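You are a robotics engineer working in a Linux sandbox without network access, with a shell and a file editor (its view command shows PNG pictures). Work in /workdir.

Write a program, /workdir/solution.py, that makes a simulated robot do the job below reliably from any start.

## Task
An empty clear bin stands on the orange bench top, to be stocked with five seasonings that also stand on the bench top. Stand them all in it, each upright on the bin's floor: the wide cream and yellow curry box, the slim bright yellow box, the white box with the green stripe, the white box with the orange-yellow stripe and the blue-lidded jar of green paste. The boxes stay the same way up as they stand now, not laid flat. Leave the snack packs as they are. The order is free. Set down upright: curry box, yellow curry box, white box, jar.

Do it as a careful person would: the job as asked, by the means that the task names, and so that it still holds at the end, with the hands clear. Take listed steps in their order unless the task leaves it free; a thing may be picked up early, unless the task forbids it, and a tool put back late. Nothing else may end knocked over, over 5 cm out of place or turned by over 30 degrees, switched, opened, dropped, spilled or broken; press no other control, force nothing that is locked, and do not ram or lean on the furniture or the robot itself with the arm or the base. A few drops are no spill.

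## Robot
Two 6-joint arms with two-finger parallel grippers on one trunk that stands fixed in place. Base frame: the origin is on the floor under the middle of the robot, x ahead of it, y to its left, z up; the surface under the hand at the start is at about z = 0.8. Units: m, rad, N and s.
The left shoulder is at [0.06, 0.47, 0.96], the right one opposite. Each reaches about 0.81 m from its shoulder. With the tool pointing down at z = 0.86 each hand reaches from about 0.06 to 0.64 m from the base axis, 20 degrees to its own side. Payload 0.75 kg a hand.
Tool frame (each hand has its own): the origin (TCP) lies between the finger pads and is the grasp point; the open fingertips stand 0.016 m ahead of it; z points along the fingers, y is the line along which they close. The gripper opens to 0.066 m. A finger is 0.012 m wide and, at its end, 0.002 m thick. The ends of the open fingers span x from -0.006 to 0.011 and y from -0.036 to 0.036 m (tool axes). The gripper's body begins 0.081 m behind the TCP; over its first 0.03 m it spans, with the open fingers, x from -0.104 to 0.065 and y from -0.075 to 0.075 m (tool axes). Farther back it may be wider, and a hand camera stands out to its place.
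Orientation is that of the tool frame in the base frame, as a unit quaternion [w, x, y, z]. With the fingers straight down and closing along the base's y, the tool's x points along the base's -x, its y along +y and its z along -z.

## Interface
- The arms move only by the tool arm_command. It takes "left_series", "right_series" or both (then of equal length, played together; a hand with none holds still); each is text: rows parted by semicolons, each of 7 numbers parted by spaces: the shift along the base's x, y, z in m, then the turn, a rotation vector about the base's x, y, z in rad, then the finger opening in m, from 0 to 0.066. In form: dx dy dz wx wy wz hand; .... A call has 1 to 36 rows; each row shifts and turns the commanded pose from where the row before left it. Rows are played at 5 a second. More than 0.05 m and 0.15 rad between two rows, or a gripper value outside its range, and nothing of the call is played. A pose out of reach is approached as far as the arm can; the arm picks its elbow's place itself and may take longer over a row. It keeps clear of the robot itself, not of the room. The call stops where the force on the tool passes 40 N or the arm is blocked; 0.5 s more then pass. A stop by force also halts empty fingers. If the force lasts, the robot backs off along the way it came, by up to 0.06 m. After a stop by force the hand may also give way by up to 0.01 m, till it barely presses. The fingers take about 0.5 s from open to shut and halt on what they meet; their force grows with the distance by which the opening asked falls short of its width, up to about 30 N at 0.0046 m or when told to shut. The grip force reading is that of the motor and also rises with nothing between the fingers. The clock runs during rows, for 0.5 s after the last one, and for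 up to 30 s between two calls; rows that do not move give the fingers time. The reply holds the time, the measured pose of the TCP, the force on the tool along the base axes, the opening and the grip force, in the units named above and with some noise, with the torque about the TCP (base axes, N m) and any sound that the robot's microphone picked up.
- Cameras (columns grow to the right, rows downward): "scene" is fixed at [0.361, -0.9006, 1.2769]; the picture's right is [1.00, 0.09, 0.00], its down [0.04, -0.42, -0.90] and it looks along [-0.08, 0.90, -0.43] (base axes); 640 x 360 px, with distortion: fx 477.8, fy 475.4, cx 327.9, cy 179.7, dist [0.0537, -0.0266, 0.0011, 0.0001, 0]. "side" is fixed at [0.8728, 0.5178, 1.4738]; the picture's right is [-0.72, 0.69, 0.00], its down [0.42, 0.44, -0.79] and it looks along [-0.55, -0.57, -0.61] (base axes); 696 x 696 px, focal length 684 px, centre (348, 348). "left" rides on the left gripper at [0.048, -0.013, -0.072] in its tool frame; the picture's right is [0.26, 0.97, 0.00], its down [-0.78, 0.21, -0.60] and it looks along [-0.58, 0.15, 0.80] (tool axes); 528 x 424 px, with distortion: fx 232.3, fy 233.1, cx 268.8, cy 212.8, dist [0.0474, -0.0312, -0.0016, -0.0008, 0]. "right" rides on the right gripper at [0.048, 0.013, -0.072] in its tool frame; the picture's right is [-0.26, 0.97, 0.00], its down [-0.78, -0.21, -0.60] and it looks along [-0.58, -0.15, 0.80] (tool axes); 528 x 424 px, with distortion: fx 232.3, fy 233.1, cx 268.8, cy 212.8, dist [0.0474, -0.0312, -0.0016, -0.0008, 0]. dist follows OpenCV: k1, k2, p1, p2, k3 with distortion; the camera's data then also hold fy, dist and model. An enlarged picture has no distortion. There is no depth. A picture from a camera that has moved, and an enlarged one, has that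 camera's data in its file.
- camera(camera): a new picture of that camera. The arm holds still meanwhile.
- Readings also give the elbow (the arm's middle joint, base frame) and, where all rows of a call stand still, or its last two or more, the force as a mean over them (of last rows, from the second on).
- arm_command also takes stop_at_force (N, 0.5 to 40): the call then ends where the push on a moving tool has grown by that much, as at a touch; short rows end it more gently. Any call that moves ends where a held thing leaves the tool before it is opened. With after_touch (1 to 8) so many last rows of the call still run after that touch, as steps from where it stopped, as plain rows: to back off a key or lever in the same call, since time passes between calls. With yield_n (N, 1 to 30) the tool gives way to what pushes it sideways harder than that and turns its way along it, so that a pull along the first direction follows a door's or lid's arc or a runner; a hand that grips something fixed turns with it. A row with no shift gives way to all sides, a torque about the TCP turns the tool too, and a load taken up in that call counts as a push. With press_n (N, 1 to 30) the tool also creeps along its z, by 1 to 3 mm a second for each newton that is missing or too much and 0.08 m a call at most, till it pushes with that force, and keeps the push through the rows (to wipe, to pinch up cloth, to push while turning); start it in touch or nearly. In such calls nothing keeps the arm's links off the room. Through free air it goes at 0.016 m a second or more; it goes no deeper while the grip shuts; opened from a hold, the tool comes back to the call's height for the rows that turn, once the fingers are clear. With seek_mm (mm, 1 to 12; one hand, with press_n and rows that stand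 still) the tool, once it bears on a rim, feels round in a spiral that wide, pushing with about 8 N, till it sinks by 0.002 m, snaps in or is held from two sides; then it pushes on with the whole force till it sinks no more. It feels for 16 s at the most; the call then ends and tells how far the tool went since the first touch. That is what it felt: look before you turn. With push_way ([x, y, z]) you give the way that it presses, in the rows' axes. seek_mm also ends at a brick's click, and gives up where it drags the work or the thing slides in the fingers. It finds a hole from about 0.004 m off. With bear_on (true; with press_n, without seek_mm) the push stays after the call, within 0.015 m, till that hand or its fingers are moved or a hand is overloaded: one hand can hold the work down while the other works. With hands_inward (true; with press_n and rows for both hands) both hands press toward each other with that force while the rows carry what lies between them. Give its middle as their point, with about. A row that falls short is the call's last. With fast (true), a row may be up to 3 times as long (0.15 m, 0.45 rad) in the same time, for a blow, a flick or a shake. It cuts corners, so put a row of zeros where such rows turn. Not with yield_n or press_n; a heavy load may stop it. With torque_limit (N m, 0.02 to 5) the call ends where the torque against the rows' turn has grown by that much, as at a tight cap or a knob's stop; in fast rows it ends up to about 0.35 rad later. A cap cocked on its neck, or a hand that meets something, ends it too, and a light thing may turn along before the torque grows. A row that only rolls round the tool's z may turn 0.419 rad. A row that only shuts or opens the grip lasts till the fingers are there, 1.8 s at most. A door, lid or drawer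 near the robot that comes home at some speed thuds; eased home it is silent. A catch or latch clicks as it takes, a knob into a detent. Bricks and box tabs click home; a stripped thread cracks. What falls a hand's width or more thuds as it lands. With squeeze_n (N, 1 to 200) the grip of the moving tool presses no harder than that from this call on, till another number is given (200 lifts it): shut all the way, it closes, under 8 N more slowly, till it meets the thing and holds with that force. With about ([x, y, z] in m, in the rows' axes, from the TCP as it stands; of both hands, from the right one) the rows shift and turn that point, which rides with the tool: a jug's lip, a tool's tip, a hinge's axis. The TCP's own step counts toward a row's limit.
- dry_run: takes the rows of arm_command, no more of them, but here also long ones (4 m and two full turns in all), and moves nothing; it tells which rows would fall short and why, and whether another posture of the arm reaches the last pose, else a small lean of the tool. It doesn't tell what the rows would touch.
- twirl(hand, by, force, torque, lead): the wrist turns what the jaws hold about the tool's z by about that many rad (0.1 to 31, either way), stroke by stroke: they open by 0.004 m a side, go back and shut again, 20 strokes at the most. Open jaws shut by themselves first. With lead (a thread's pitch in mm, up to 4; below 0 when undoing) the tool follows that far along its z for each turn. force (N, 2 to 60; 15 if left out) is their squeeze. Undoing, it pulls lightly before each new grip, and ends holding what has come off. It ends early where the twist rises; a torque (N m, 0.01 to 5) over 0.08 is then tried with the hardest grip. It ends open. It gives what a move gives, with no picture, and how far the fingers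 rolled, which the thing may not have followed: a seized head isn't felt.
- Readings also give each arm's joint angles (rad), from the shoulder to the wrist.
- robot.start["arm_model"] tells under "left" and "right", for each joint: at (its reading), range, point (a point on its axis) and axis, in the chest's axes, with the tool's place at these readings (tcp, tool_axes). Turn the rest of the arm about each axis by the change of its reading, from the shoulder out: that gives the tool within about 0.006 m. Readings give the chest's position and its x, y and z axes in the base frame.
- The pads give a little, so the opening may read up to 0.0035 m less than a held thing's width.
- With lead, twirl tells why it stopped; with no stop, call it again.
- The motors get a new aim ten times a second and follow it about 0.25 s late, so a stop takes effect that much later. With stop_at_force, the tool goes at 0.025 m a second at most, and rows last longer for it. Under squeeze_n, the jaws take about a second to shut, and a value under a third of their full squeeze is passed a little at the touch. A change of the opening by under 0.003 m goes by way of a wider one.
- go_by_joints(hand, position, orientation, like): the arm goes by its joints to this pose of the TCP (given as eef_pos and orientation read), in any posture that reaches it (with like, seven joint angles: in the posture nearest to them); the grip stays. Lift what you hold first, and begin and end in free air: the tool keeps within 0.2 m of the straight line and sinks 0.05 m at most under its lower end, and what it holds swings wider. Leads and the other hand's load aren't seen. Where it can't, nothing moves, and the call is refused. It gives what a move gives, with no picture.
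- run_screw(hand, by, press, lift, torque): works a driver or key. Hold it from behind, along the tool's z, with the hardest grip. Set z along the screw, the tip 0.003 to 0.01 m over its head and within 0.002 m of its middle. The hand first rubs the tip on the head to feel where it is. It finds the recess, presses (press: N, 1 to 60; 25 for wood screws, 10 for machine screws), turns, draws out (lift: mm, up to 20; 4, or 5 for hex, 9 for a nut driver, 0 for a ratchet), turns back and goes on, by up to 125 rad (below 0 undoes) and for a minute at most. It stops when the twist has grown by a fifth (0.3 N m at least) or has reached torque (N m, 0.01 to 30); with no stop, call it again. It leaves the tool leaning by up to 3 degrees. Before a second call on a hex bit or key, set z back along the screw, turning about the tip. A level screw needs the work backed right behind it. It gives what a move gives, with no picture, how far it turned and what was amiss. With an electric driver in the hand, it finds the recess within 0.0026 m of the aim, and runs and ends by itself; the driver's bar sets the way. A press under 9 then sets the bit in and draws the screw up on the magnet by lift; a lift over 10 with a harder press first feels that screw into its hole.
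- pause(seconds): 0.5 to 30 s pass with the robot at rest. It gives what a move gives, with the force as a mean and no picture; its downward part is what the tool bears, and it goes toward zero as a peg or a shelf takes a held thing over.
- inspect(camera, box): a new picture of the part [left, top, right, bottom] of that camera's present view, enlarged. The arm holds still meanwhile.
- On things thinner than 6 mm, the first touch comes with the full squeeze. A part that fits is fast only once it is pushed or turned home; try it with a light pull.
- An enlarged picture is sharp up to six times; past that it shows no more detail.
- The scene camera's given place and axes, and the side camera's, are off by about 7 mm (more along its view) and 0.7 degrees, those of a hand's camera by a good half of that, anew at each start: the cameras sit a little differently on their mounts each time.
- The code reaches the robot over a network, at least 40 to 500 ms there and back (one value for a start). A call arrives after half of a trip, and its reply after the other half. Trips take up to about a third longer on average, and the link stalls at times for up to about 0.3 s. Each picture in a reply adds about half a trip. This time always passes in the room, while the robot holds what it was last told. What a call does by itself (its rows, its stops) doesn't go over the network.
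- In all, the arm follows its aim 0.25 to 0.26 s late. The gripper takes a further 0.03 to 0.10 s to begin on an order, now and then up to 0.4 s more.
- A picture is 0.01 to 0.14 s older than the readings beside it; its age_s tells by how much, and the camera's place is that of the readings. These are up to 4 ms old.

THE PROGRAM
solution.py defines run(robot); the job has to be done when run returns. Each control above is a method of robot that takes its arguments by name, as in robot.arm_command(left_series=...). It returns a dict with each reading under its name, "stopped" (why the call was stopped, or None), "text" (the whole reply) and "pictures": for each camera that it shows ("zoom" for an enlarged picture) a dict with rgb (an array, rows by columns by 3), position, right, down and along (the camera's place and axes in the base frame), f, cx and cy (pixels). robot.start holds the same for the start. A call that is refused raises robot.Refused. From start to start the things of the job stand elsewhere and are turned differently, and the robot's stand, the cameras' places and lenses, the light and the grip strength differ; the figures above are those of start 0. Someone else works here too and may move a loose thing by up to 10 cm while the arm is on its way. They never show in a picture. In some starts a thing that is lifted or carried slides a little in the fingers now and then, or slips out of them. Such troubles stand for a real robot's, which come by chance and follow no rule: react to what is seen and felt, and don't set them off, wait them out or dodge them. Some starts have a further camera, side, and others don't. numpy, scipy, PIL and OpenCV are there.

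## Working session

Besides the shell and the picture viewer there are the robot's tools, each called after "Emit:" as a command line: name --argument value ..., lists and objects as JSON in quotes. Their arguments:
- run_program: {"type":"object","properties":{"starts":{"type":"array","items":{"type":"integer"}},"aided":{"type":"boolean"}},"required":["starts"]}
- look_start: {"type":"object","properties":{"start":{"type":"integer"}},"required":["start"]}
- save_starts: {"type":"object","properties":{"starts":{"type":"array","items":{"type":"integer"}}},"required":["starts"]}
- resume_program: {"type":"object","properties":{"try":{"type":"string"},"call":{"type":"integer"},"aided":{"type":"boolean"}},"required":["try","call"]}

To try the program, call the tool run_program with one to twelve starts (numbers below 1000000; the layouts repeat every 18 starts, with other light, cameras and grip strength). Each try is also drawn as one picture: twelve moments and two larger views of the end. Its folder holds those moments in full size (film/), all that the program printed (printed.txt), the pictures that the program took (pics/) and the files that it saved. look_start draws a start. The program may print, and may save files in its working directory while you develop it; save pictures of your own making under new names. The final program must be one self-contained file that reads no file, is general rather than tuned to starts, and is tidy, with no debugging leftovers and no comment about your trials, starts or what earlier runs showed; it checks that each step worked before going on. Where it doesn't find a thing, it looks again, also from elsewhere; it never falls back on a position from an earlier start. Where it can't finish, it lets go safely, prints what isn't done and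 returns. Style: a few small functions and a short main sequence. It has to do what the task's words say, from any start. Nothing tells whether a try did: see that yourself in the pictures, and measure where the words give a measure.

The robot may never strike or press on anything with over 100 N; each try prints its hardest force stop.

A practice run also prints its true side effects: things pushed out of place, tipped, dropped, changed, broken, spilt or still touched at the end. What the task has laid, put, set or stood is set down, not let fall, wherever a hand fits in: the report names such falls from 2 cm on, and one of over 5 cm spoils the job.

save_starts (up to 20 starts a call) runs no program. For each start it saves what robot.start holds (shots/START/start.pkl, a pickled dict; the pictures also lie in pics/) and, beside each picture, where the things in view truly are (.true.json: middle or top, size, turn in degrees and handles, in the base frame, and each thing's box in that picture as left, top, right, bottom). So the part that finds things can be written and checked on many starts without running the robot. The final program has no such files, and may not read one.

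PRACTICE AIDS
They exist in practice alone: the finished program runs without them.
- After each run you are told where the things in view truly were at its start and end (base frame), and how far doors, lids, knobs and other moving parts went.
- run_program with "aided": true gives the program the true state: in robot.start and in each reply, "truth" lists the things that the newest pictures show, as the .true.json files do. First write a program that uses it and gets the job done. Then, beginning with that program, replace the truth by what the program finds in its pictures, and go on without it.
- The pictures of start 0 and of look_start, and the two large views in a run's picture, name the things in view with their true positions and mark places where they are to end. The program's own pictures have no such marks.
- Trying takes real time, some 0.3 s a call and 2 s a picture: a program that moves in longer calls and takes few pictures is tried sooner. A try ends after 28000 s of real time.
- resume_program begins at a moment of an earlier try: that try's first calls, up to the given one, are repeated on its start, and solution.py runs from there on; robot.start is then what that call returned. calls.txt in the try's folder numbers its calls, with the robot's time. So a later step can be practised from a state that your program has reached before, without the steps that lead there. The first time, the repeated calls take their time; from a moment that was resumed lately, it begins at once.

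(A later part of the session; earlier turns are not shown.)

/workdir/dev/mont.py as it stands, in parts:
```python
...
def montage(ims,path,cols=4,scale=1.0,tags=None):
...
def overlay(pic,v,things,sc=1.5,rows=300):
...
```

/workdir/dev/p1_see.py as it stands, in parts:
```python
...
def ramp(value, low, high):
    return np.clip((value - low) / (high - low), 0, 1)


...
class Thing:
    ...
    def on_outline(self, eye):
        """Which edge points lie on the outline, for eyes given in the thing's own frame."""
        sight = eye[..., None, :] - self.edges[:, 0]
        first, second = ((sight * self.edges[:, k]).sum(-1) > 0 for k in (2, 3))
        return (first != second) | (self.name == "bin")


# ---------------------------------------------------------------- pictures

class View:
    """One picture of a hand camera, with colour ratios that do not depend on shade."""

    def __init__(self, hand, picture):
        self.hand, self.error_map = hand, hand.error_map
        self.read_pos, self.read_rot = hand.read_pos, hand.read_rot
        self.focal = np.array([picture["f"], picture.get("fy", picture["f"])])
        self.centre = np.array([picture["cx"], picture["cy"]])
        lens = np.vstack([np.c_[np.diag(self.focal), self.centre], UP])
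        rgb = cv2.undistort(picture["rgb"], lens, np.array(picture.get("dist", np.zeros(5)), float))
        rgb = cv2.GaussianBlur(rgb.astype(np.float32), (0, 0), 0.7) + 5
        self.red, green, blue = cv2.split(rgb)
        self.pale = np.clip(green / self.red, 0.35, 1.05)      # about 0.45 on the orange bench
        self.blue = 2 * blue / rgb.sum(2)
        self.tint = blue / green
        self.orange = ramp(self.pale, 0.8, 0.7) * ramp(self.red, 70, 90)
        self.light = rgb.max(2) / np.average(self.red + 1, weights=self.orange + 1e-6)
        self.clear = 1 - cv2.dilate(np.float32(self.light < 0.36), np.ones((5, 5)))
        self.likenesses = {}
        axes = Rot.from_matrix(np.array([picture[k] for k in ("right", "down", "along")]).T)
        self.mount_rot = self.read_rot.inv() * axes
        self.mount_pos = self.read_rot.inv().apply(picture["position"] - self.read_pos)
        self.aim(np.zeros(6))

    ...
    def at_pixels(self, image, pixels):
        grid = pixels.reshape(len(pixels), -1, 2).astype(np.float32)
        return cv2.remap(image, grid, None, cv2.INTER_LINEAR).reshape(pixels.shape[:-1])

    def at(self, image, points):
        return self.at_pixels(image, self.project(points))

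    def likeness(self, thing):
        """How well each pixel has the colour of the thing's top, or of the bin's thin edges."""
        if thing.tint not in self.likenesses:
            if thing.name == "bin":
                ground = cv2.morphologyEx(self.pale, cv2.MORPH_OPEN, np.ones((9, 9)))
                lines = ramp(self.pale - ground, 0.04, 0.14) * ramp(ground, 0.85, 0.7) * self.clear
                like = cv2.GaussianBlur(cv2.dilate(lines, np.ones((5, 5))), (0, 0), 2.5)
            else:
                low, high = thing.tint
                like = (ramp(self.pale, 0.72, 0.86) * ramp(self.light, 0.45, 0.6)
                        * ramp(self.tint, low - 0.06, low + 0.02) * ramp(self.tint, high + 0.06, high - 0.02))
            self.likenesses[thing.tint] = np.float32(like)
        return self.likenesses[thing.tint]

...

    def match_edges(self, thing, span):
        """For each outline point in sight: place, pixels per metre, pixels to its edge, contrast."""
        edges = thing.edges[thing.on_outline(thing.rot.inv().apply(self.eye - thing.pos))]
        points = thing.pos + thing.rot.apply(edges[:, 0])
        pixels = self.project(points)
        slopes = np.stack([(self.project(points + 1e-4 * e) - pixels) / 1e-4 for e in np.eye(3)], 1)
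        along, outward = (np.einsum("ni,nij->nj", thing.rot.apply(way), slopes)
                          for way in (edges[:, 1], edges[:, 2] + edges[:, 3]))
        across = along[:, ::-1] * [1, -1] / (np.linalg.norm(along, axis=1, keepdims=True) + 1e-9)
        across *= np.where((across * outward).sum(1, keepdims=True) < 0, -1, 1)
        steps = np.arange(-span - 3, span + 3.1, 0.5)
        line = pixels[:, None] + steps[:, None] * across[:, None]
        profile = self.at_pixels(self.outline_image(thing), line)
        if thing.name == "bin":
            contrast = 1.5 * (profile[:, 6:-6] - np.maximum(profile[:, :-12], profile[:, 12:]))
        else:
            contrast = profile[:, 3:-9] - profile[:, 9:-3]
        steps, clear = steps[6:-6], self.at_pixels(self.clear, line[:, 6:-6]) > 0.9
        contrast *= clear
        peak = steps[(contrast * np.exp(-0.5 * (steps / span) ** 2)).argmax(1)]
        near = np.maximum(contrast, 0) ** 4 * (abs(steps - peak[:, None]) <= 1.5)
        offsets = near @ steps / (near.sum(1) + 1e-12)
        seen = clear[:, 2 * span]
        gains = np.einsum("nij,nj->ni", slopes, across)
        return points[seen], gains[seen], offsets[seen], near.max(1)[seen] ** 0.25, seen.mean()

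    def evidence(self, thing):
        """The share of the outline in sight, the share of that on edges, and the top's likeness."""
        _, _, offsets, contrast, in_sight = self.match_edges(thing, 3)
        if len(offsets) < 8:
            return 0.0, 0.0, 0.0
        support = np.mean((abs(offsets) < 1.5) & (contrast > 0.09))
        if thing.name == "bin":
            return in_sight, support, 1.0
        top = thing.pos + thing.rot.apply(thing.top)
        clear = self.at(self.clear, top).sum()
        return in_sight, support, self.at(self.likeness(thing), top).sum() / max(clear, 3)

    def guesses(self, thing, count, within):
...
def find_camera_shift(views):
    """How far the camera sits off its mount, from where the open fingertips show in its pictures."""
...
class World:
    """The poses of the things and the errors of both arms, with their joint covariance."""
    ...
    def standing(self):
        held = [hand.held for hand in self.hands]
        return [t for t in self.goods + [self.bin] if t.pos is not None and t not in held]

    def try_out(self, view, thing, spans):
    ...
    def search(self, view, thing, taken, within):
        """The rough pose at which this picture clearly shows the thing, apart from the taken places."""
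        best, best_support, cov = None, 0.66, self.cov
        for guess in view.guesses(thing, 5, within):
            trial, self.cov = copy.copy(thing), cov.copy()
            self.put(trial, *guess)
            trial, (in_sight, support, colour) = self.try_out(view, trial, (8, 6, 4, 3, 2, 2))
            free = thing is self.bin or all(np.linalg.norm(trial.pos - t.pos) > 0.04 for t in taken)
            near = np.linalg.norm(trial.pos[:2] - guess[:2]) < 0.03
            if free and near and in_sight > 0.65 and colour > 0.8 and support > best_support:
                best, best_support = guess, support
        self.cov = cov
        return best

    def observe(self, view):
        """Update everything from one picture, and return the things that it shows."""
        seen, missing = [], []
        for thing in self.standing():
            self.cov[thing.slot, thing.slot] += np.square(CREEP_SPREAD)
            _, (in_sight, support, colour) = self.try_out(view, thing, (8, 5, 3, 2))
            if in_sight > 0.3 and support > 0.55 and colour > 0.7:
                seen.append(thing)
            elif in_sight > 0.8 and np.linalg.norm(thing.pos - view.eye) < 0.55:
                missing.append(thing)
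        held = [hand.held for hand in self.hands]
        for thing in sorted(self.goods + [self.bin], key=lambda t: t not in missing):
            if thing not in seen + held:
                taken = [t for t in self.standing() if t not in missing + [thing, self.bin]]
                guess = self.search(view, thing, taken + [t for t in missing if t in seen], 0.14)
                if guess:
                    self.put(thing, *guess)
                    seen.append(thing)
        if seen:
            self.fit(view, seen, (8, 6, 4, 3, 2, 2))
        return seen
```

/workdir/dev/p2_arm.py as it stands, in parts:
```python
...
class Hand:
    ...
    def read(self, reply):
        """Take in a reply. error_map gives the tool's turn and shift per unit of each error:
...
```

```bash
cd /workdir; cat > dev/test_see.py <<'EOF'
import os;os.environ['OMP_NUM_THREADS']=os.environ['OPENBLAS_NUM_THREADS']='1'
import sys;sys.path.insert(0,'dev')
import pickle,time,types
exec(open('dev/p1_see.py').read()+open('dev/p2_arm.py').read())
from mont import *
cv2.setNumThreads(1)
NM={'curry box':['curry box'],'first white box':['five-spice box','ginger powder box'],'second white box':['five-spice box','ginger powder box'],'slim yellow box':['wasabi box'],'jar':['chive paste jar'],'bin':['empty bin']}
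def err(t,T):
    c=min((T[n] for n in NM[t.name] if n in T),key=lambda c:np.linalg.norm(t.pos[:2]-c['centre'][:2]))
    d=(t.pos[:2]-c['centre'][:2])*1000;y=(np.degrees(t.yaw)-c['yaw']+90)%180-90
    return '%s(%d,%d,%s)'%(t.name[:2],*d.round(),'' if t.name=='jar' else round(y))
s=int(sys.argv[1])
st=pickle.load(open(f'shots/{s}/start.pkl','rb'));L=pickle.load(open(f'runs/004_start{s}/log.pkl','rb'))
W=World(types.SimpleNamespace(start=st));H={h.name:h for h in W.hands};T={}
for l in L[::-1]: T.update({t['name']:t for t in l['truth'] if 'centre' in t})
for h in W.hands:
    vs=[]
    for l in L:
        if l['hand']==h.name and l['r'][h.name+'_finger_gap']>.06 and len(vs)<3: h.read(l['r']);vs.append(View(h,l['pic']))
    h.camera_shift=find_camera_shift(vs);print('shift',(h.camera_shift*1000).round(1))
for i,l in enumerate(L):
    T.update({t['name']:t for t in l['truth'] if 'centre' in t})
    h=H[l['hand']];h.read(l['r']);t0=time.time();v=View(h,l['pic']);seen=W.observe(v)
    print(i,h.name[0],l['tag'][:9],'%.1fs'%(time.time()-t0),' '.join(err(t,T) for t in seen))
    if str(i) in sys.argv[2:]: cv2.imwrite(f'dev/v{s}_{i}.png',overlay(l['pic'],v,seen)[...,::-1])
    if len(sys.argv)>2 and i>=max(map(int,sys.argv[2:])): break
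EOF
(python3 dev/test_see.py 0 > dev/o0.txt 2>&1; python3 dev/test_see.py 1 > dev/o1.txt 2>&1) & (python3 dev/test_see.py 4 > dev/o4.txt 2>&1; python3 dev/test_see.py 10 > dev/o10.txt 2>&1); wait; cat dev/o0.txt dev/o1.txt dev/o4.txt dev/o10.txt
```

```text
shift [ 1.4  3.2 -1.4]
shift [-2.6 -5.7  0.7]
0 l park open 3.0s cu(-2,-1,0) ja(0,1,)
1 l survey1 2.3s cu(12,2,1) sl(12,4,2)
2 l survey2 2.0s cu(11,-2,0) sl(12,0,1) ja(11,1,)
3 l survey2 o 1.7s cu(11,-2,0) sl(12,0,1) ja(12,1,)
4 l bin1 2.4s cu(12,-1,0) fi(10,-5,0) se(-92,325,0) bi(9,-1,0)
5 l bin1 open 0.5s cu(12,0,0) se(-92,325,0) bi(9,-1,0)
6 l bin r0.48 0.3s cu(11,0,0) fi(8,-3,0) se(-92,326,0) bi(9,-1,0)
7 l bin r0.52 0.5s cu(11,0,0) bi(9,-1,0)
8 l bin r0.52 0.5s cu(11,0,0) fi(7,-3,0) bi(9,0,0)
9 l bin r0.60 0.4s bi(8,0,0)
10 l bin r0.62 0.3s fi(7,-3,0) bi(8,1,0)
11 l curry box 0.5s cu(10,0,0) bi(9,0,0)
12 l curry box 0.3s cu(9,0,0) sl(11,1,1) bi(8,0,0)
13 l curry box 0.3s cu(9,-1,0) bi(8,0,0)
14 l wasabi bo 0.4s cu(9,-1,0) sl(10,0,1) ja(11,1,)
15 l wasabi bo 0.4s cu(9,-1,0) sl(10,0,1) ja(11,1,)
16 l wasabi bo 0.3s cu(9,-1,0) sl(10,0,0) ja(12,1,)
17 l chive pas 0.4s sl(10,-1,0) ja(11,1,)
18 l chive pas 0.4s sl(10,-1,0) ja(11,0,)
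19 l chive pas 0.4s sl(10,-1,0) ja(12,0,)
20 r park open 0.8s fi(-2,-1,-1)
21 r survey1 0.3s cu(8,-4,0) fi(5,-4,0) bi(6,-4,-1)
22 r survey2 0.4s bi(6,-5,-1)
23 r survey2 o 0.4s bi(6,-5,-1)
24 r bin1 0.4s cu(9,-4,0) bi(6,-4,-1)
25 r bin1 open 0.4s cu(9,-3,-1) se(-87,324,-2) ja(11,-3,) bi(5,-3,-1)
26 r bin r0.48 0.3s cu(8,-3,-1) sl(10,-4,0) ja(11,-3,) bi(5,-3,-1)
27 r bin r0.52 0.5s cu(8,-4,-1) ja(11,-3,) bi(5,-4,-1) sl(6,5,-79)
28 r bin r0.52 0.4s bi(5,-4,-1)
29 r bin r0.60 0.6s cu(7,-3,-1)
30 r bin r0.62 0.6s cu(7,-4,-1) ja(11,-3,)
31 r five-spic 0.3s cu(8,-3,-1) fi(2,-4,0) se(-91,324,-4) bi(5,-5,-1)
32 r five-spic 0.5s cu(9,-3,-1) fi(2,-3,0) ja(11,-4,) bi(5,-5,-1)
33 r five-spic 0.6s cu(9,-3,-1) fi(2,-3,0) ja(11,-3,) bi(5,-5,-1)
34 r ginger po 0.6s bi(6,-5,0)
35 r ginger po 0.9s ja(11,-3,)
36 r ginger po 0.5s ja(11,-4,) bi(6,-5,-1)
shift [-5.3  0.6 -0.4]
shift [-0.4  0.9  2.3]
0 l park open 2.5s 
1 l survey1 2.0s 
2 l survey2 2.6s cu(3,-3,0) sl(1,1,2) ja(0,0,)
3 l survey2 o 2.0s cu(6,-3,0) sl(4,1,3) ja(2,0,)
4 l bin1 2.8s cu(8,-1,0) sl(10,1,1) ja(7,1,)
5 l bin1 open 2.5s cu(9,-1,0) sl(11,2,1) ja(7,1,)
6 l bin r0.48 3.1s cu(5,0,0) fi(5,-7,0)
7 l bin r0.52 2.7s cu(5,-1,0)
8 l bin r0.52 2.1s fi(3,-6,0) se(2,-8,0)
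9 l bin r0.60 1.6s fi(3,-6,0)
10 l bin r0.62 1.0s fi(3,-4,0) se(2,-7,-1)
11 l curry box 1.0s cu(4,0,0) sl(6,2,2) ja(3,1,)
12 l curry box 1.3s cu(3,1,0) ja(2,1,)
13 l curry box 1.2s cu(3,1,0)
14 l wasabi bo 1.0s cu(2,1,0) sl(3,2,1)
15 l wasabi bo 1.0s cu(2,1,0) sl(3,2,1)
16 l wasabi bo 1.0s cu(2,1,0) sl(2,2,1)
17 l chive pas 0.8s cu(2,1,0) sl(3,2,1) ja(2,2,)
18 l chive pas 0.9s cu(1,0,0) sl(3,2,1) ja(2,2,)
19 l chive pas 0.9s cu(2,0,0) sl(3,2,1) ja(2,2,)
20 r park open 0.7s fi(4,-3,0) se(4,-4,0)
21 r survey1 0.7s cu(4,3,1) fi(9,-2,0) se(9,-3,0)
22 r survey2 0.9s fi(7,-3,0) se(6,-3,0)
23 r survey2 o 0.8s fi(7,-3,0) se(6,-3,0)
24 r bin1 1.0s cu(4,3,0)
25 r bin1 open 1.1s cu(4,2,1) ja(4,5,)
26 r bin r0.48 1.3s cu(3,2,1) ja(4,5,)
27 r bin r0.52 0.9s cu(3,2,1) sl(5,5,1) ja(4,4,)
28 r bin r0.52 1.0s cu(3,2,1)
29 r bin r0.60 1.2s cu(3,2,1) sl(5,4,1)
30 r bin r0.62 0.9s cu(3,2,1) sl(5,4,1) ja(4,4,)
31 r five-spic 0.7s fi(6,-1,0) se(6,-1,0)
32 r five-spic 0.7s fi(5,0,0) se(5,-1,0)
33 r five-spic 0.9s fi(5,0,0) se(5,-1,0)
34 r ginger po 0.9s fi(5,0,0) se(5,-1,0)
35 r ginger po 1.2s fi(5,0,0) se(5,-1,0)
36 r ginger po 0.8s fi(5,0,0) se(5,-1,0)
shift [-4.9  1.5  5.2]
shift [-3.2  2.1 -2.8]
0 l park open 2.4s ja(0,-8,)
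1 l survey1 2.2s ja(2,6,) cu(9,0,1) sl(12,4,5)
2 l survey2 1.5s sl(8,0,3) ja(1,3,)
3 l survey2 o 1.9s sl(7,0,3) ja(1,3,)
4 l bin1 2.5s cu(4,3,1) sl(6,5,3) fi(-40,48,3) bi(6,3,1)
5 l bin1 open 1.0s cu(4,3,1) sl(6,5,3) bi(6,3,1) fi(-42,214,1) se(12,0,1)
6 l bin r0.48 0.5s cu(4,3,1) se(12,1,1) bi(6,3,1)
7 l bin r0.52 0.3s cu(4,3,1) bi(6,3,0)
8 l bin r0.52 0.4s se(11,0,1) bi(6,2,0)
9 l bin r0.60 0.4s bi(6,3,0)
10 l bin r0.62 0.4s se(10,-1,1) bi(6,3,0)
11 l curry box 0.3s cu(4,2,1) sl(7,4,3) bi(6,3,0)
12 l curry box 0.4s cu(4,3,1) bi(6,3,1)
13 l curry box 0.4s cu(4,3,1) bi(5,3,1)
14 l wasabi bo 0.5s sl(5,4,2)
15 l wasabi bo 0.5s sl(5,5,2)
16 l chive pas 0.4s ja(2,4,)
17 l chive pas 0.4s ja(2,4,)
18 l chive pas 0.4s 
19 r park open 0.6s se(10,0,1)
20 r survey1 0.4s se(7,0,0) bi(3,2,0)
21 r survey2 0.3s se(5,-2,0) bi(1,1,0)
22 r survey2 o 0.3s se(4,-2,0) bi(1,1,0)
23 r bin1 0.3s cu(1,1,0) bi(1,1,0)
24 r bin1 open 0.3s cu(1,1,0) sl(2,2,1) bi(1,0,0)
25 r bin r0.48 0.4s sl(2,2,1) bi(1,1,0)
26 r bin r0.52 0.4s cu(1,2,0) sl(2,3,1) bi(1,1,0) ja(1,1,)
27 r bin r0.52 0.3s cu(1,2,0) bi(1,1,0)
28 r bin r0.60 0.3s cu(1,2,0) sl(3,3,0) bi(1,1,0)
29 r bin r0.62 0.6s cu(1,2,0) sl(3,3,1)
30 r five-spic 0.2s cu(1,2,0) fi(-47,223,-1) se(5,0,0) sl(3,4,1) ja(1,2,) bi(2,1,0)
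31 r five-spic 0.3s cu(2,2,0) fi(-46,225,-1) se(5,1,0) ja(1,2,) bi(2,1,0)
32 r five-spic 0.6s cu(2,3,0) se(6,1,0) ja(1,4,) bi(2,1,0)
33 r ginger po 0.4s se(5,0,0)
34 r ginger po 0.4s se(5,0,0)
35 r ginger po 0.6s se(5,0,0)
shift [ 4.1  0.8 -2.2]
shift [ 3.  -2.5 -5. ]
0 l park open 2.1s cu(-17,11,-2) sl(-15,5,-1)
1 l survey1 1.7s cu(-5,0,0) sl(-3,0,0)
2 l survey2 2.1s sl(-5,-5,-1) ja(-6,-7,)
3 l survey2 o 1.9s sl(-6,-6,-1) ja(-7,-8,)
4 l bin1 3.3s sl(-4,-7,-2) ja(-4,-9,) fi(-16,-12,0) se(-15,-13,-1)
5 l bin1 open 1.4s se(-15,-9,-1) sl(-3,-6,-2) ja(-3,-9,) bi(-11,-2,-1)
6 l bin r0.48 0.5s se(-16,-11,-1) bi(-12,-5,-1)
7 l bin r0.52 0.4s cu(-5,-4,-1) se(-13,-12,-1) bi(-10,-6,-1)
8 l bin r0.52 0.3s fi(-17,-13,-1) se(-15,-13,-2) bi(-11,-8,-1)
9 l bin r0.60 0.6s fi(-16,-13,-1) bi(-10,-7,-1)
10 l bin r0.62 0.6s fi(-16,-12,-1) se(-13,-12,-1)
11 l curry box 0.3s cu(-6,-6,-1) se(-13,-12,-1) sl(-2,-8,-2) ja(-3,-10,) bi(-10,-7,-1)
12 l curry box 0.5s cu(-6,-6,-1) bi(-11,-7,-1)
13 l curry box 0.3s cu(-7,-6,-1) ja(-3,-9,) bi(-11,-7,-1)
14 l wasabi bo 0.4s cu(-7,-6,-1) sl(-5,-7,-2)
15 l wasabi bo 0.5s sl(-4,-6,-2)
16 l wasabi bo 0.4s cu(-6,-6,-1) sl(-5,-6,-2)
17 l chive pas 0.6s ja(-5,-9,)
18 l chive pas 0.6s ja(-5,-9,)
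19 l chive pas 0.6s ja(-5,-9,)
20 r park open 0.3s fi(-9,-6,0) se(-7,-6,-1) bi(-8,-5,-1)
21 r survey1 0.3s fi(-3,-4,0) se(-2,-3,-1) bi(-4,-3,-1)
22 r survey2 0.5s se(-3,-3,0) bi(-4,-3,0)
23 r survey2 o 0.5s se(-3,-3,0) bi(-4,-3,0)
24 r bin1 0.4s cu(-2,-2,0) bi(-3,-3,0)
25 r bin1 open 0.4s ja(-1,-2,) bi(-3,-2,0)
26 r bin r0.48 0.4s ja(-1,-2,) bi(-2,-2,0)
27 r bin r0.52 0.2s cu(-2,-1,0) sl(-1,1,-1) ja(-1,-2,) bi(-2,-2,0)
28 r bin r0.52 0.3s se(-2,-3,0) bi(-2,-2,0)
29 r bin r0.60 0.3s cu(-2,-1,0) ja(-1,-2,) bi(-2,-2,0)
30 r bin r0.62 0.8s ja(-1,-2,)
31 r five-spic 0.3s fi(-2,-2,0) se(-2,-2,0) bi(-2,-2,0)
32 r five-spic 0.3s fi(-2,-2,-1) se(-1,-2,0) bi(-2,-2,-1)
33 r five-spic 0.4s fi(-2,-2,-1) se(-1,-2,0) bi(-2,-2,-1)
34 r ginger po 0.2s cu(-2,-1,0) fi(-2,-2,-1) se(-1,-2,0) sl(-1,2,-1) ja(0,-1,) bi(-2,-3,0)
35 r ginger po 0.5s cu(-2,-1,0) fi(-2,-2,-1) se(-2,-2,0) ja(0,-1,) bi(-2,-3,0)
36 r ginger po 0.4s cu(-2,-1,0) fi(-2,-2,-1) se(-2,-2,0) ja(0,-1,) bi(-1,-3,0)
```

```bash
cd /workdir; python3 dev/test_see.py 0 4 27 >/dev/null & python3 dev/test_see.py 4 4 5 >/dev/null; wait; python3 dev/test_see.py 1 4 6 >/dev/null; python3 - <<'EOF'
import sys;sys.path.insert(0,'dev')
from mont import *
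montage([cv2.imread(f'dev/{n}.png')[...,::-1] for n in ('v0_4','v0_27','v4_4','v4_5','v1_4','v1_6')],'dev/m.png',2)
EOF
```

```text
(no output)
```

View /workdir/dev/m.png

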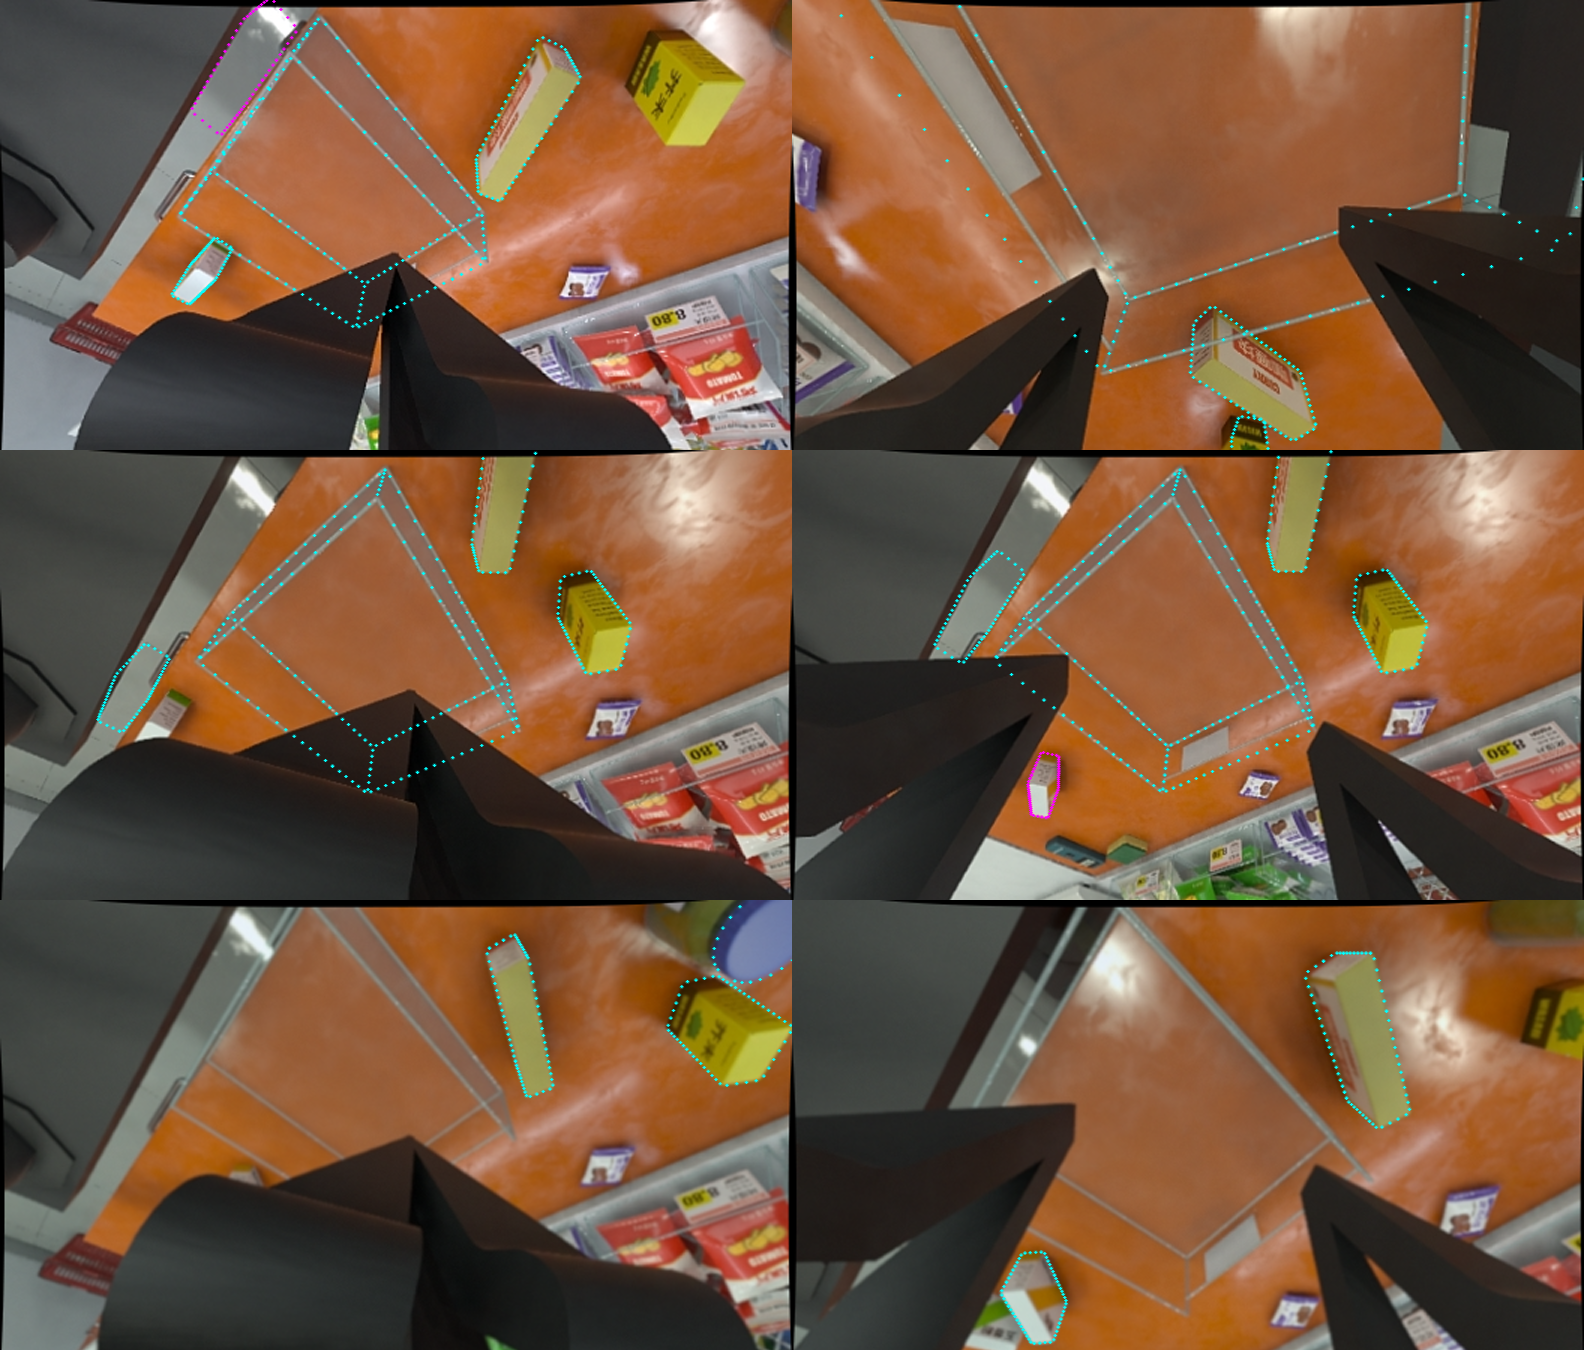

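```bash
cd /workdir; df -h . | tail -1; python3 - <<'EOF'
import re
s=open('dev/p1_see.py').read()
s=s.replace('''        return (first != second) | (self.name == "bin")
''','''        return (first != second) | (self.name == "bin")

    def entry(self, eye, points):
        """At what share of the way from the eye to each point that line meets the thing, if at all."""
        axes = self.rot.as_matrix()
        faces = np.array([[-0.5, -0.5, 0], [0.5, 0.5, 1]]) * self.size + [[-0.002], [0.002]]
        shares = (faces[:, None] - (eye - self.pos) @ axes) / ((points - eye) @ axes + 1e-12)
        enter, leave = shares.min(0).max(-1), shares.max(0).min(-1)
        return np.where(np.maximum(enter, 0) < leave, enter, np.inf)
''')
s=s.replace('''        self.likenesses = {}
''','''        self.ground = cv2.morphologyEx(self.pale, cv2.MORPH_OPEN, np.ones((9, 9)))
        self.likenesses, self.others = {}, []
''')
s=s.replace('''                ground = cv2.morphologyEx(self.pale, cv2.MORPH_OPEN, np.ones((9, 9)))
                lines = ramp(self.pale - ground, 0.04, 0.14) * ramp(ground, 0.85, 0.7) * self.clear
''','''                lines = ramp(self.pale - self.ground, 0.04, 0.14) * ramp(self.ground, 0.85, 0.7) * self.clear
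''')
s=s.replace('''    def match_edges(self, thing, span):''','''    def unhidden(self, thing, points, beyond):
        """Which lines of sight to these points meet no other thing, up to that share of their length."""
        entries = [other.entry(self.eye, points) for other in self.others if other.name != thing.name]
        return np.min(entries + [np.full(len(points), np.inf)], axis=0) > beyond

    def match_edges(self, thing, span):''')
s=s.replace('''        seen = clear[:, 2 * span]
''','''        seen = clear[:, 2 * span] & self.unhidden(thing, points, 1 if thing.name == "jar" else 9)
        if thing.name == "bin":
            seen &= self.at_pixels(self.ground, pixels) < 0.8
        elif thing.name != "jar":
            seen &= self.at_pixels(self.orange, line[:, -1]) > 0.5
''')
s=s.replace('''        clear = self.at(self.clear, top).sum()
        return in_sight, support, self.at(self.likeness(thing), top).sum() / max(clear, 3)
''','''        clear = self.at(self.clear, top) * self.unhidden(thing, top, 1)
        return in_sight, support, self.at(self.likeness(thing), top) @ clear / max(clear.sum(), 3)
''')
s=s.replace('''        seen, missing = [], []
''','''        seen, missing = [], []
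        view.others = [thing for thing in self.goods if thing.pos is not None]
''')
s=s.replace('''        held = [hand.held for hand in self.hands]
        for thing in sorted(''','''        held = [hand.held for hand in self.hands]
        view.others = [thing for thing in view.others if thing not in missing]
        for thing in sorted(''')
s=s.replace('''            if free and near and in_sight > 0.65 and''','''            DBG(thing.name,np.round(guess,3),free,near,round(in_sight,2),round(support,2),round(colour,2))
            if free and near and in_sight > 0.6 and''')
open('dev/p1_see.py','w').write(s)
t=open('dev/test_see.py').read()
t=t.replace("s=int(sys.argv[1])","s=int(sys.argv[1])\nDBG=(lambda *a:print('   ',*a) if a[5]>.5 and a[6]>.6 else None) if os.environ.get('V') else (lambda *a:None)")
open('dev/test_see.py','w').write(t)
EOF
export V=1; (python3 dev/test_see.py 0 > dev/o0.txt 2>&1; python3 dev/test_see.py 1 > dev/o1.txt 2>&1) & (python3 dev/test_see.py 4 > dev/o4.txt 2>&1; python3 dev/test_see.py 10 > dev/o10.txt 2>&1); wait; for f in 0 1 4 10; do echo == $f; grep -B0 -A1 '^    ' dev/o$f.txt | grep -v '^--' | cut -c1-110| head -42; tail -4 dev/o$f.txt; done
```

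```text
/dev/vda        252G  1.8G   80G   3% /
== 0
    curry box [0.39  0.135 2.094] True True 0.89 0.88 1.0
    curry box [0.405 0.11  2.094] True True 0.84 0.85 0.82
    curry box [0.375 0.155 2.094] True False 0.88 0.86 1.0
    curry box [0.36  0.18  2.094] True True 0.94 0.53 0.64
    first white box [0.18  0.535 1.44 ] True True 0.33 1.0 1.0
    first white box [0.185 0.56  1.571] True True 0.33 1.0 1.0
    first white box [0.175 0.505 1.309] True True 0.43 0.64 0.71
    first white box [0.17  0.48  1.309] True True 0.36 0.9 0.68
    first white box [0.18  0.585 1.702] True True 0.31 0.89 1.0
    second white box [0.18  0.535 1.44 ] True True 0.33 1.0 1.0
    second white box [0.185 0.56  1.571] True True 0.33 1.0 1.0
    second white box [0.175 0.505 1.309] True True 0.43 0.64 0.71
    second white box [0.17  0.48  1.309] True True 0.36 0.9 0.68
    second white box [0.18  0.585 1.702] True True 0.31 0.89 1.0
    jar [0.46 0.36 0.  ] True True 0.82 1.0 1.0
0 l park open 3.2s cu(-2,-1,0) ja(-1,1,)
    first white box [0.195 0.52  1.571] True True 0.36 1.0 1.0
    first white box [0.19  0.485 1.44 ] True False 0.36 1.0 1.0
    first white box [0.185 0.45  1.309] True True 0.45 0.85 0.88
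    first white box [0.2   0.565 1.571] True True 0.36 1.0 1.0
    second white box [0.195 0.52  1.571] True True 0.36 1.0 1.0
    second white box [0.19  0.485 1.44 ] True False 0.36 1.0 1.0
    second white box [0.185 0.45  1.309] True True 0.45 0.85 0.88
    second white box [0.2   0.565 1.571] True True 0.36 1.0 1.0
    slim yellow box [0.45  0.25  2.487] True True 0.98 0.78 0.99
    slim yellow box [0.445 0.25  0.262] True True 0.87 0.64 0.65
    slim yellow box [0.455 0.25  0.785] True True 0.83 0.79 0.7
    bin [ 0.368 -0.08   1.606] True True 0.49 0.73 1.0
    bin [ 0.392 -0.104  0.   ] True True 0.47 0.58 1.0
    bin [ 0.344 -0.092  1.676] True True 0.49 0.74 1.0
1 l survey1 2.4s cu(12,2,1) sl(11,4,2)
    first white box [0.67  0.595 0.654] True False 0.47 0.74 1.0
    first white box [0.59 0.46 1.44] True True 0.6 0.63 0.72
    first white box [0.63  0.595 2.749] True True 0.62 0.67 0.72
    first white box [0.65  0.58  0.524] True False 0.47 0.7 1.0
    second white box [0.67  0.595 0.654] True False 0.47 0.74 1.0
    second white box [0.59 0.46 1.44] True True 0.6 0.63 0.72
    second white box [0.63  0.595 2.749] True True 0.62 0.67 0.72
    second white box [0.65  0.58  0.524] True False 0.47 0.7 1.0
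    bin [ 0.38  -0.092  1.606] True True 0.24 0.76 1.0
2 l survey2 2.2s cu(11,-2,0) sl(12,0,1) ja(11,1,)
    bin [ 0.38  -0.104  1.676] True True 0.23 0.73 1.0
    bin [ 0.392 -0.044  0.   ] True True 0.27 0.83 1.0
    bin [ 0.392 -0.152  0.   ] True True 0.37 0.66 1.0
    bin [ 0.392 -0.008  0.   ] True True 0.25 0.8 1.0
36 r ginger po 1.1s se(4,-6,0) ja(12,-2,)
== 1
    first white box [0.185 0.535 1.571] True True 0.36 1.0 1.0
    first white box [0.185 0.505 1.44 ] True False 0.41 0.88 0.78
    first white box [0.185 0.565 1.571] True True 0.36 1.0 1.0
    first white box [0.18  0.475 1.571] True True 0.43 0.8 0.77
    second white box [0.185 0.535 1.571] True True 0.36 1.0 1.0
    second white box [0.185 0.505 1.44 ] True False 0.41 0.88 0.78
    second white box [0.185 0.565 1.571] True True 0.36 1.0 1.0
    second white box [0.18  0.475 1.571] True True 0.43 0.8 0.77
    slim yellow box [0.53  0.275 3.011] True True 0.35 0.78 0.97
    slim yellow box [0.53  0.275 2.487] True True 0.4 0.71 0.99
    slim yellow box [0.53  0.27  0.524] True True 0.33 0.82 0.97
0 l park open 2.7s 
    curry box [0.41  0.135 2.88 ] True False 0.92 0.8 1.0
    curry box [0.385 0.145 2.88 ] True False 0.92 0.8 1.0
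    curry box [0.435 0.13  2.88 ] True False 0.92 0.78 1.0
    first white box [0.175 0.515 1.571] True True 0.4 1.0 1.0
    first white box [0.175 0.545 1.571] True True 0.4 1.0 1.0
    first white box [0.175 0.48  1.44 ] True True 0.45 0.65 0.94
    first white box [0.17  0.455 1.44 ] True False 0.43 1.0 1.0
    first white box [0.17  0.585 1.702] True False 0.33 1.0 1.0
    second white box [0.175 0.515 1.571] True True 0.4 1.0 1.0
    second white box [0.175 0.545 1.571] True True 0.4 1.0 1.0
    second white box [0.175 0.48  1.44 ] True True 0.45 0.65 0.94
    second white box [0.17  0.455 1.44 ] True False 0.43 1.0 1.0
    second white box [0.17  0.585 1.702] True False 0.33 1.0 1.0
    jar [0.415 0.29  0.   ] True True 0.54 1.0 1.0
    bin [ 0.356 -0.044  1.606] True True 0.48 0.69 1.0
1 l survey1 2.2s 
    curry box [0.415 0.13  2.88 ] True True 0.61 0.95 1.0
    curry box [0.44  0.125 2.88 ] True True 0.61 0.95 1.0
    slim yellow box [0.52  0.275 2.618] True True 0.88 0.91 1.0
    slim yellow box [0.52  0.275 0.262] True True 0.79 0.88 0.69
    slim yellow box [0.53  0.275 0.785] True False 0.83 0.79 0.67
    slim yellow box [0.495 0.28  0.131] True True 0.79 0.63 0.87
    jar [0.425 0.285 0.   ] True True 1.0 1.0 1.0
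    bin [ 0.356 -0.056  1.606] True False 0.22 0.69 1.0
    bin [ 0.38  -0.068  0.07 ] True False 0.22 0.71 1.0
2 l survey2 3.0s cu(-1,-2,0) sl(-3,2,3) ja(-3,1,)
    bin [ 0.38  -0.056  0.   ] True True 0.24 0.72 1.0
3 l survey2 o 2.5s cu(1,-1,0) sl(-1,2,3) ja(-1,1,)
    first white box [ 0.21  -0.395  1.571] True False 0.43 1.0 1.0
    first white box [ 0.21  -0.37   1.571] True False 0.43 1.0 1.0
33 r five-spic 0.6s fi(6,1,0) se(5,0,0)
34 r ginger po 0.6s fi(6,1,0) se(5,0,0)
35 r ginger po 0.8s fi(5,1,0) se(5,0,0)
36 r ginger po 0.7s fi(6,1,0) se(5,0,0)
== 4
    curry box [0.35  0.15  2.487] True False 0.81 0.83 1.0
    curry box [0.33  0.165 2.356] True False 0.8 0.82 1.0
    curry box [0.37  0.13  2.487] True False 0.83 0.77 1.0
    first white box [0.19  0.545 1.571] True True 0.36 1.0 1.0
    first white box [0.185 0.5   1.44 ] True False 0.41 0.88 0.77
    first white box [0.185 0.57  1.702] True True 0.36 1.0 1.0
    first white box [0.185 0.335 1.571] True False 0.59 0.97 0.68
    second white box [0.19  0.545 1.571] True True 0.36 1.0 1.0
    second white box [0.185 0.5   1.44 ] True False 0.41 0.88 0.77
    second white box [0.185 0.57  1.702] True True 0.36 1.0 1.0
    second white box [0.185 0.335 1.571] True False 0.59 0.97 0.68
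    jar [0.37 0.41 0.  ] True True 0.86 1.0 1.0
0 l park open 2.4s ja(0,-8,)
    curry box [0.335 0.155 2.487] True True 1.0 0.91 1.0
    curry box [0.355 0.14  2.487] True True 1.0 0.91 1.0
    curry box [0.315 0.17  2.356] True True 1.0 0.91 1.0
    curry box [0.37  0.12  2.356] True False 1.0 1.0 0.99
    curry box [0.295 0.19  2.356] True False 1.0 0.91 1.0
    first white box [0.175 0.495 1.571] True True 0.4 1.0 0.99
    first white box [0.18  0.54  1.571] True True 0.41 1.0 1.0
    first white box [0.175 0.47  1.44 ] True True 0.47 0.63 0.85
    first white box [0.175 0.57  1.702] True False 0.41 1.0 1.0
    first white box [0.17 0.44 1.44] True True 0.43 0.88 1.0
    second white box [0.175 0.495 1.571] True True 0.4 1.0 0.99
    second white box [0.18  0.54  1.571] True True 0.41 1.0 1.0
    second white box [0.175 0.47  1.44 ] True True 0.47 0.63 0.85
    second white box [0.175 0.57  1.702] True False 0.41 1.0 1.0
    second white box [0.17 0.44 1.44] True True 0.43 0.88 1.0
    slim yellow box [0.485 0.165 2.749] True True 0.88 0.91 1.0
    slim yellow box [0.46  0.175 2.749] True True 0.88 0.91 1.0
    slim yellow box [0.485 0.175 2.225] True True 0.88 0.91 0.99
    slim yellow box [0.485 0.16  0.131] True True 0.83 0.81 0.97
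    slim yellow box [0.485 0.16  0.654] True True 0.79 0.54 0.77
    bin [ 0.392 -0.056  1.466] True True 0.59 0.78 1.0
    bin [ 0.38  -0.068  3.072] True True 0.49 0.67 1.0
1 l survey1 2.3s ja(2,6,) cu(9,0,1) sl(12,4,5)
    bin [ 0.404 -0.044  1.466] True True 0.3 0.79 1.0
2 l survey2 1.8s sl(8,0,3) ja(1,3,)
    bin [ 0.404 -0.044  1.466] True True 0.3 0.79 1.0
    bin [ 0.416 -0.068  3.002] True True 0.31 0.78 1.0
3 l survey2 o 1.8s sl(7,0,3) ja(1,3,)
    first white box [ 0.21  -0.225  1.571] True False 0.43 1.0 1.0
32 r five-spic 0.3s cu(1,3,0) fi(5,2,0) se(2,1,0) sl(-31,-76,-69) ja(1,4,) bi(2,1,0)
33 r ginger po 0.4s fi(4,1,0) se(2,1,0)
34 r ginger po 0.5s fi(4,1,0)
35 r ginger po 0.6s fi(4,1,0)
== 10
    curry box [0.265 0.25  2.094] True True 1.0 0.86 1.0
    curry box [0.28  0.225 2.094] True False 1.0 0.91 0.86
    curry box [0.25  0.27  2.094] True True 1.0 0.86 1.0
    curry box [0.29  0.2   2.094] True False 1.0 0.91 0.87
    curry box [0.24  0.3   1.963] True True 0.8 0.63 0.61
    first white box [0.21  0.575 1.44 ] True True 0.36 1.0 1.0
    first white box [0.205 0.54  1.309] True True 0.4 0.87 0.74
    first white box [0.19  0.365 1.571] True True 0.24 0.79 0.86
    second white box [0.21  0.575 1.44 ] True True 0.36 1.0 1.0
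    second white box [0.205 0.54  1.309] True True 0.4 0.87 0.74
    second white box [0.19  0.365 1.571] True True 0.24 0.79 0.86
    slim yellow box [0.35  0.28  2.356] True True 0.75 0.59 0.99
    slim yellow box [0.36  0.28  0.785] True True 0.67 0.86 1.0
    slim yellow box [0.36  0.28  1.833] True True 0.69 0.72 0.99
    slim yellow box [0.36 0.28 2.88] True True 0.56 0.76 1.0
    bin [ 0.344 -0.02   3.002] True False 0.39 0.68 1.0
    bin [ 0.344 -0.068  3.002] True False 0.37 0.54 1.0
0 l park open 2.1s cu(-17,11,-2) sl(-15,5,-1)
    first white box [0.2   0.555 1.44 ] True True 0.4 1.0 1.0
    first white box [0.195 0.525 1.44 ] True False 0.4 1.0 1.0
    first white box [0.205 0.59  1.571] True True 0.4 1.0 1.0
    first white box [0.19  0.485 1.309] True True 0.45 0.96 0.9
    first white box [0.185 0.46  1.309] True True 0.45 0.96 0.89
    second white box [0.2   0.555 1.44 ] True True 0.4 1.0 1.0
    second white box [0.195 0.525 1.44 ] True False 0.4 1.0 1.0
    second white box [0.205 0.59  1.571] True True 0.4 1.0 1.0
    second white box [0.19  0.485 1.309] True True 0.45 0.96 0.9
    second white box [0.185 0.46  1.309] True True 0.45 0.96 0.89
    jar [0.5  0.25 0.  ] True True 0.32 1.0 1.0
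    bin [ 0.344 -0.032  3.002] True True 0.6 0.71 1.0
    bin [ 0.32  -0.032  1.466] True True 0.49 0.66 1.0
1 l survey1 2.0s cu(-6,-3,0) sl(-4,-4,-1) bi(-8,-4,0)
    first white box [0.585 0.505 1.309] True True 0.74 0.53 0.72
    second white box [0.585 0.505 1.309] True True 0.74 0.53 0.72
    jar [0.505 0.245 0.   ] True True 0.82 1.0 1.0
2 l survey2 1.6s sl(-5,-6,-1) bi(-10,-6,-1) ja(-6,-7,)
    first white box [ 0.265 -0.345  0.654] True True 0.9 1.0 1.0
    first white box [ 0.355 -0.295  1.571] True True 0.98 0.91 0.98
    first white box [ 0.19  -0.2    1.571] True True 0.43 1.0 0.95
    first white box [ 0.19  -0.095  1.571] True False 0.43 1.0 0.97
    first white box [ 0.19  -0.23   1.571] True True 0.43 1.0 0.95
    second white box [ 0.265 -0.345  0.654] False True 0.9 1.0 1.0
    slim yellow box [0.36  0.275 1.047] True True 0.5 0.77 0.77
    slim yellow box [0.36  0.275 0.524] True True 0.5 0.77 0.74
    slim yellow box [0.36  0.245 1.963] True True 0.5 0.62 0.9
36 r ginger po 0.5s cu(-2,0,-1) fi(-2,-2,0) se(-2,-2,0) ja(-1,0,) bi(-2,-2,0)
```

```bash
cd /workdir; cat > dev/ranges.py <<'EOF'
import json,glob,numpy as np,collections
R=collections.defaultdict(list)
for s in range(36):
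    T={}
    for f in glob.glob(f'shots/{s}/pics/*.true.json'): T.update({t['name']:t for t in json.load(open(f))['things'] if 'centre' in t})
    for n,t in T.items(): R[n].append(t['centre']+list(t['size']))
for n,v in R.items():
    v=np.array(v)
    if v[:,0].min()<.76 and v[:,2].max()>.78: print(n[:24].ljust(24),len(v),v.min(0)[:3].round(2),v.max(0)[:3].round(2),v.max(0)[3:].round(2))
EOF
python3 dev/ranges.py
```

```text
Traceback (most recent call last):
  File "/workdir/dev/ranges.py", line 6, in <module>
    for n,t in T.items(): R[n].append(t['centre']+list(t['size']))
                                                       ~^^^^^^^^
KeyError: 'size'
```

```bash
cd /workdir; sed -i "s/list(t\['size'\])/list(t.get('size',[0,0,0]))/" dev/ranges.py; python3 dev/ranges.py
```

```text
curry box                36 [0.26 0.07 0.84] [0.48 0.33 0.84] [0.12 0.03 0.07]
wasabi box               36 [0.36 0.13 0.86] [0.59 0.3  0.86] [0.04 0.03 0.12]
five-spice box           36 [ 0.25 -0.48  0.84] [ 0.39 -0.21  0.84] [0.1  0.03 0.07]
ginger powder box        36 [ 0.35 -0.41  0.84] [ 0.62 -0.19  0.84] [0.1  0.03 0.07]
chive paste jar          36 [0.35 0.18 0.86] [0.6  0.46 0.86] [0.06 0.06 0.12]
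empty bin                36 [ 0.34 -0.18  0.85] [0.5  0.   0.85] [0.24 0.28 0.1 ]
cocoa biscuit pack       27 [ 0.7  -0.19  0.81] [0.81 0.14 0.85] [0.06 0.08 0.02]
sponge                   1 [ 0.7  -0.57  0.82] [ 0.7  -0.57  0.82] [0. 0. 0.]
tomato rusk bag          1 [0.62 0.49 0.82] [0.62 0.49 0.82] [0.1  0.14 0.05]
```

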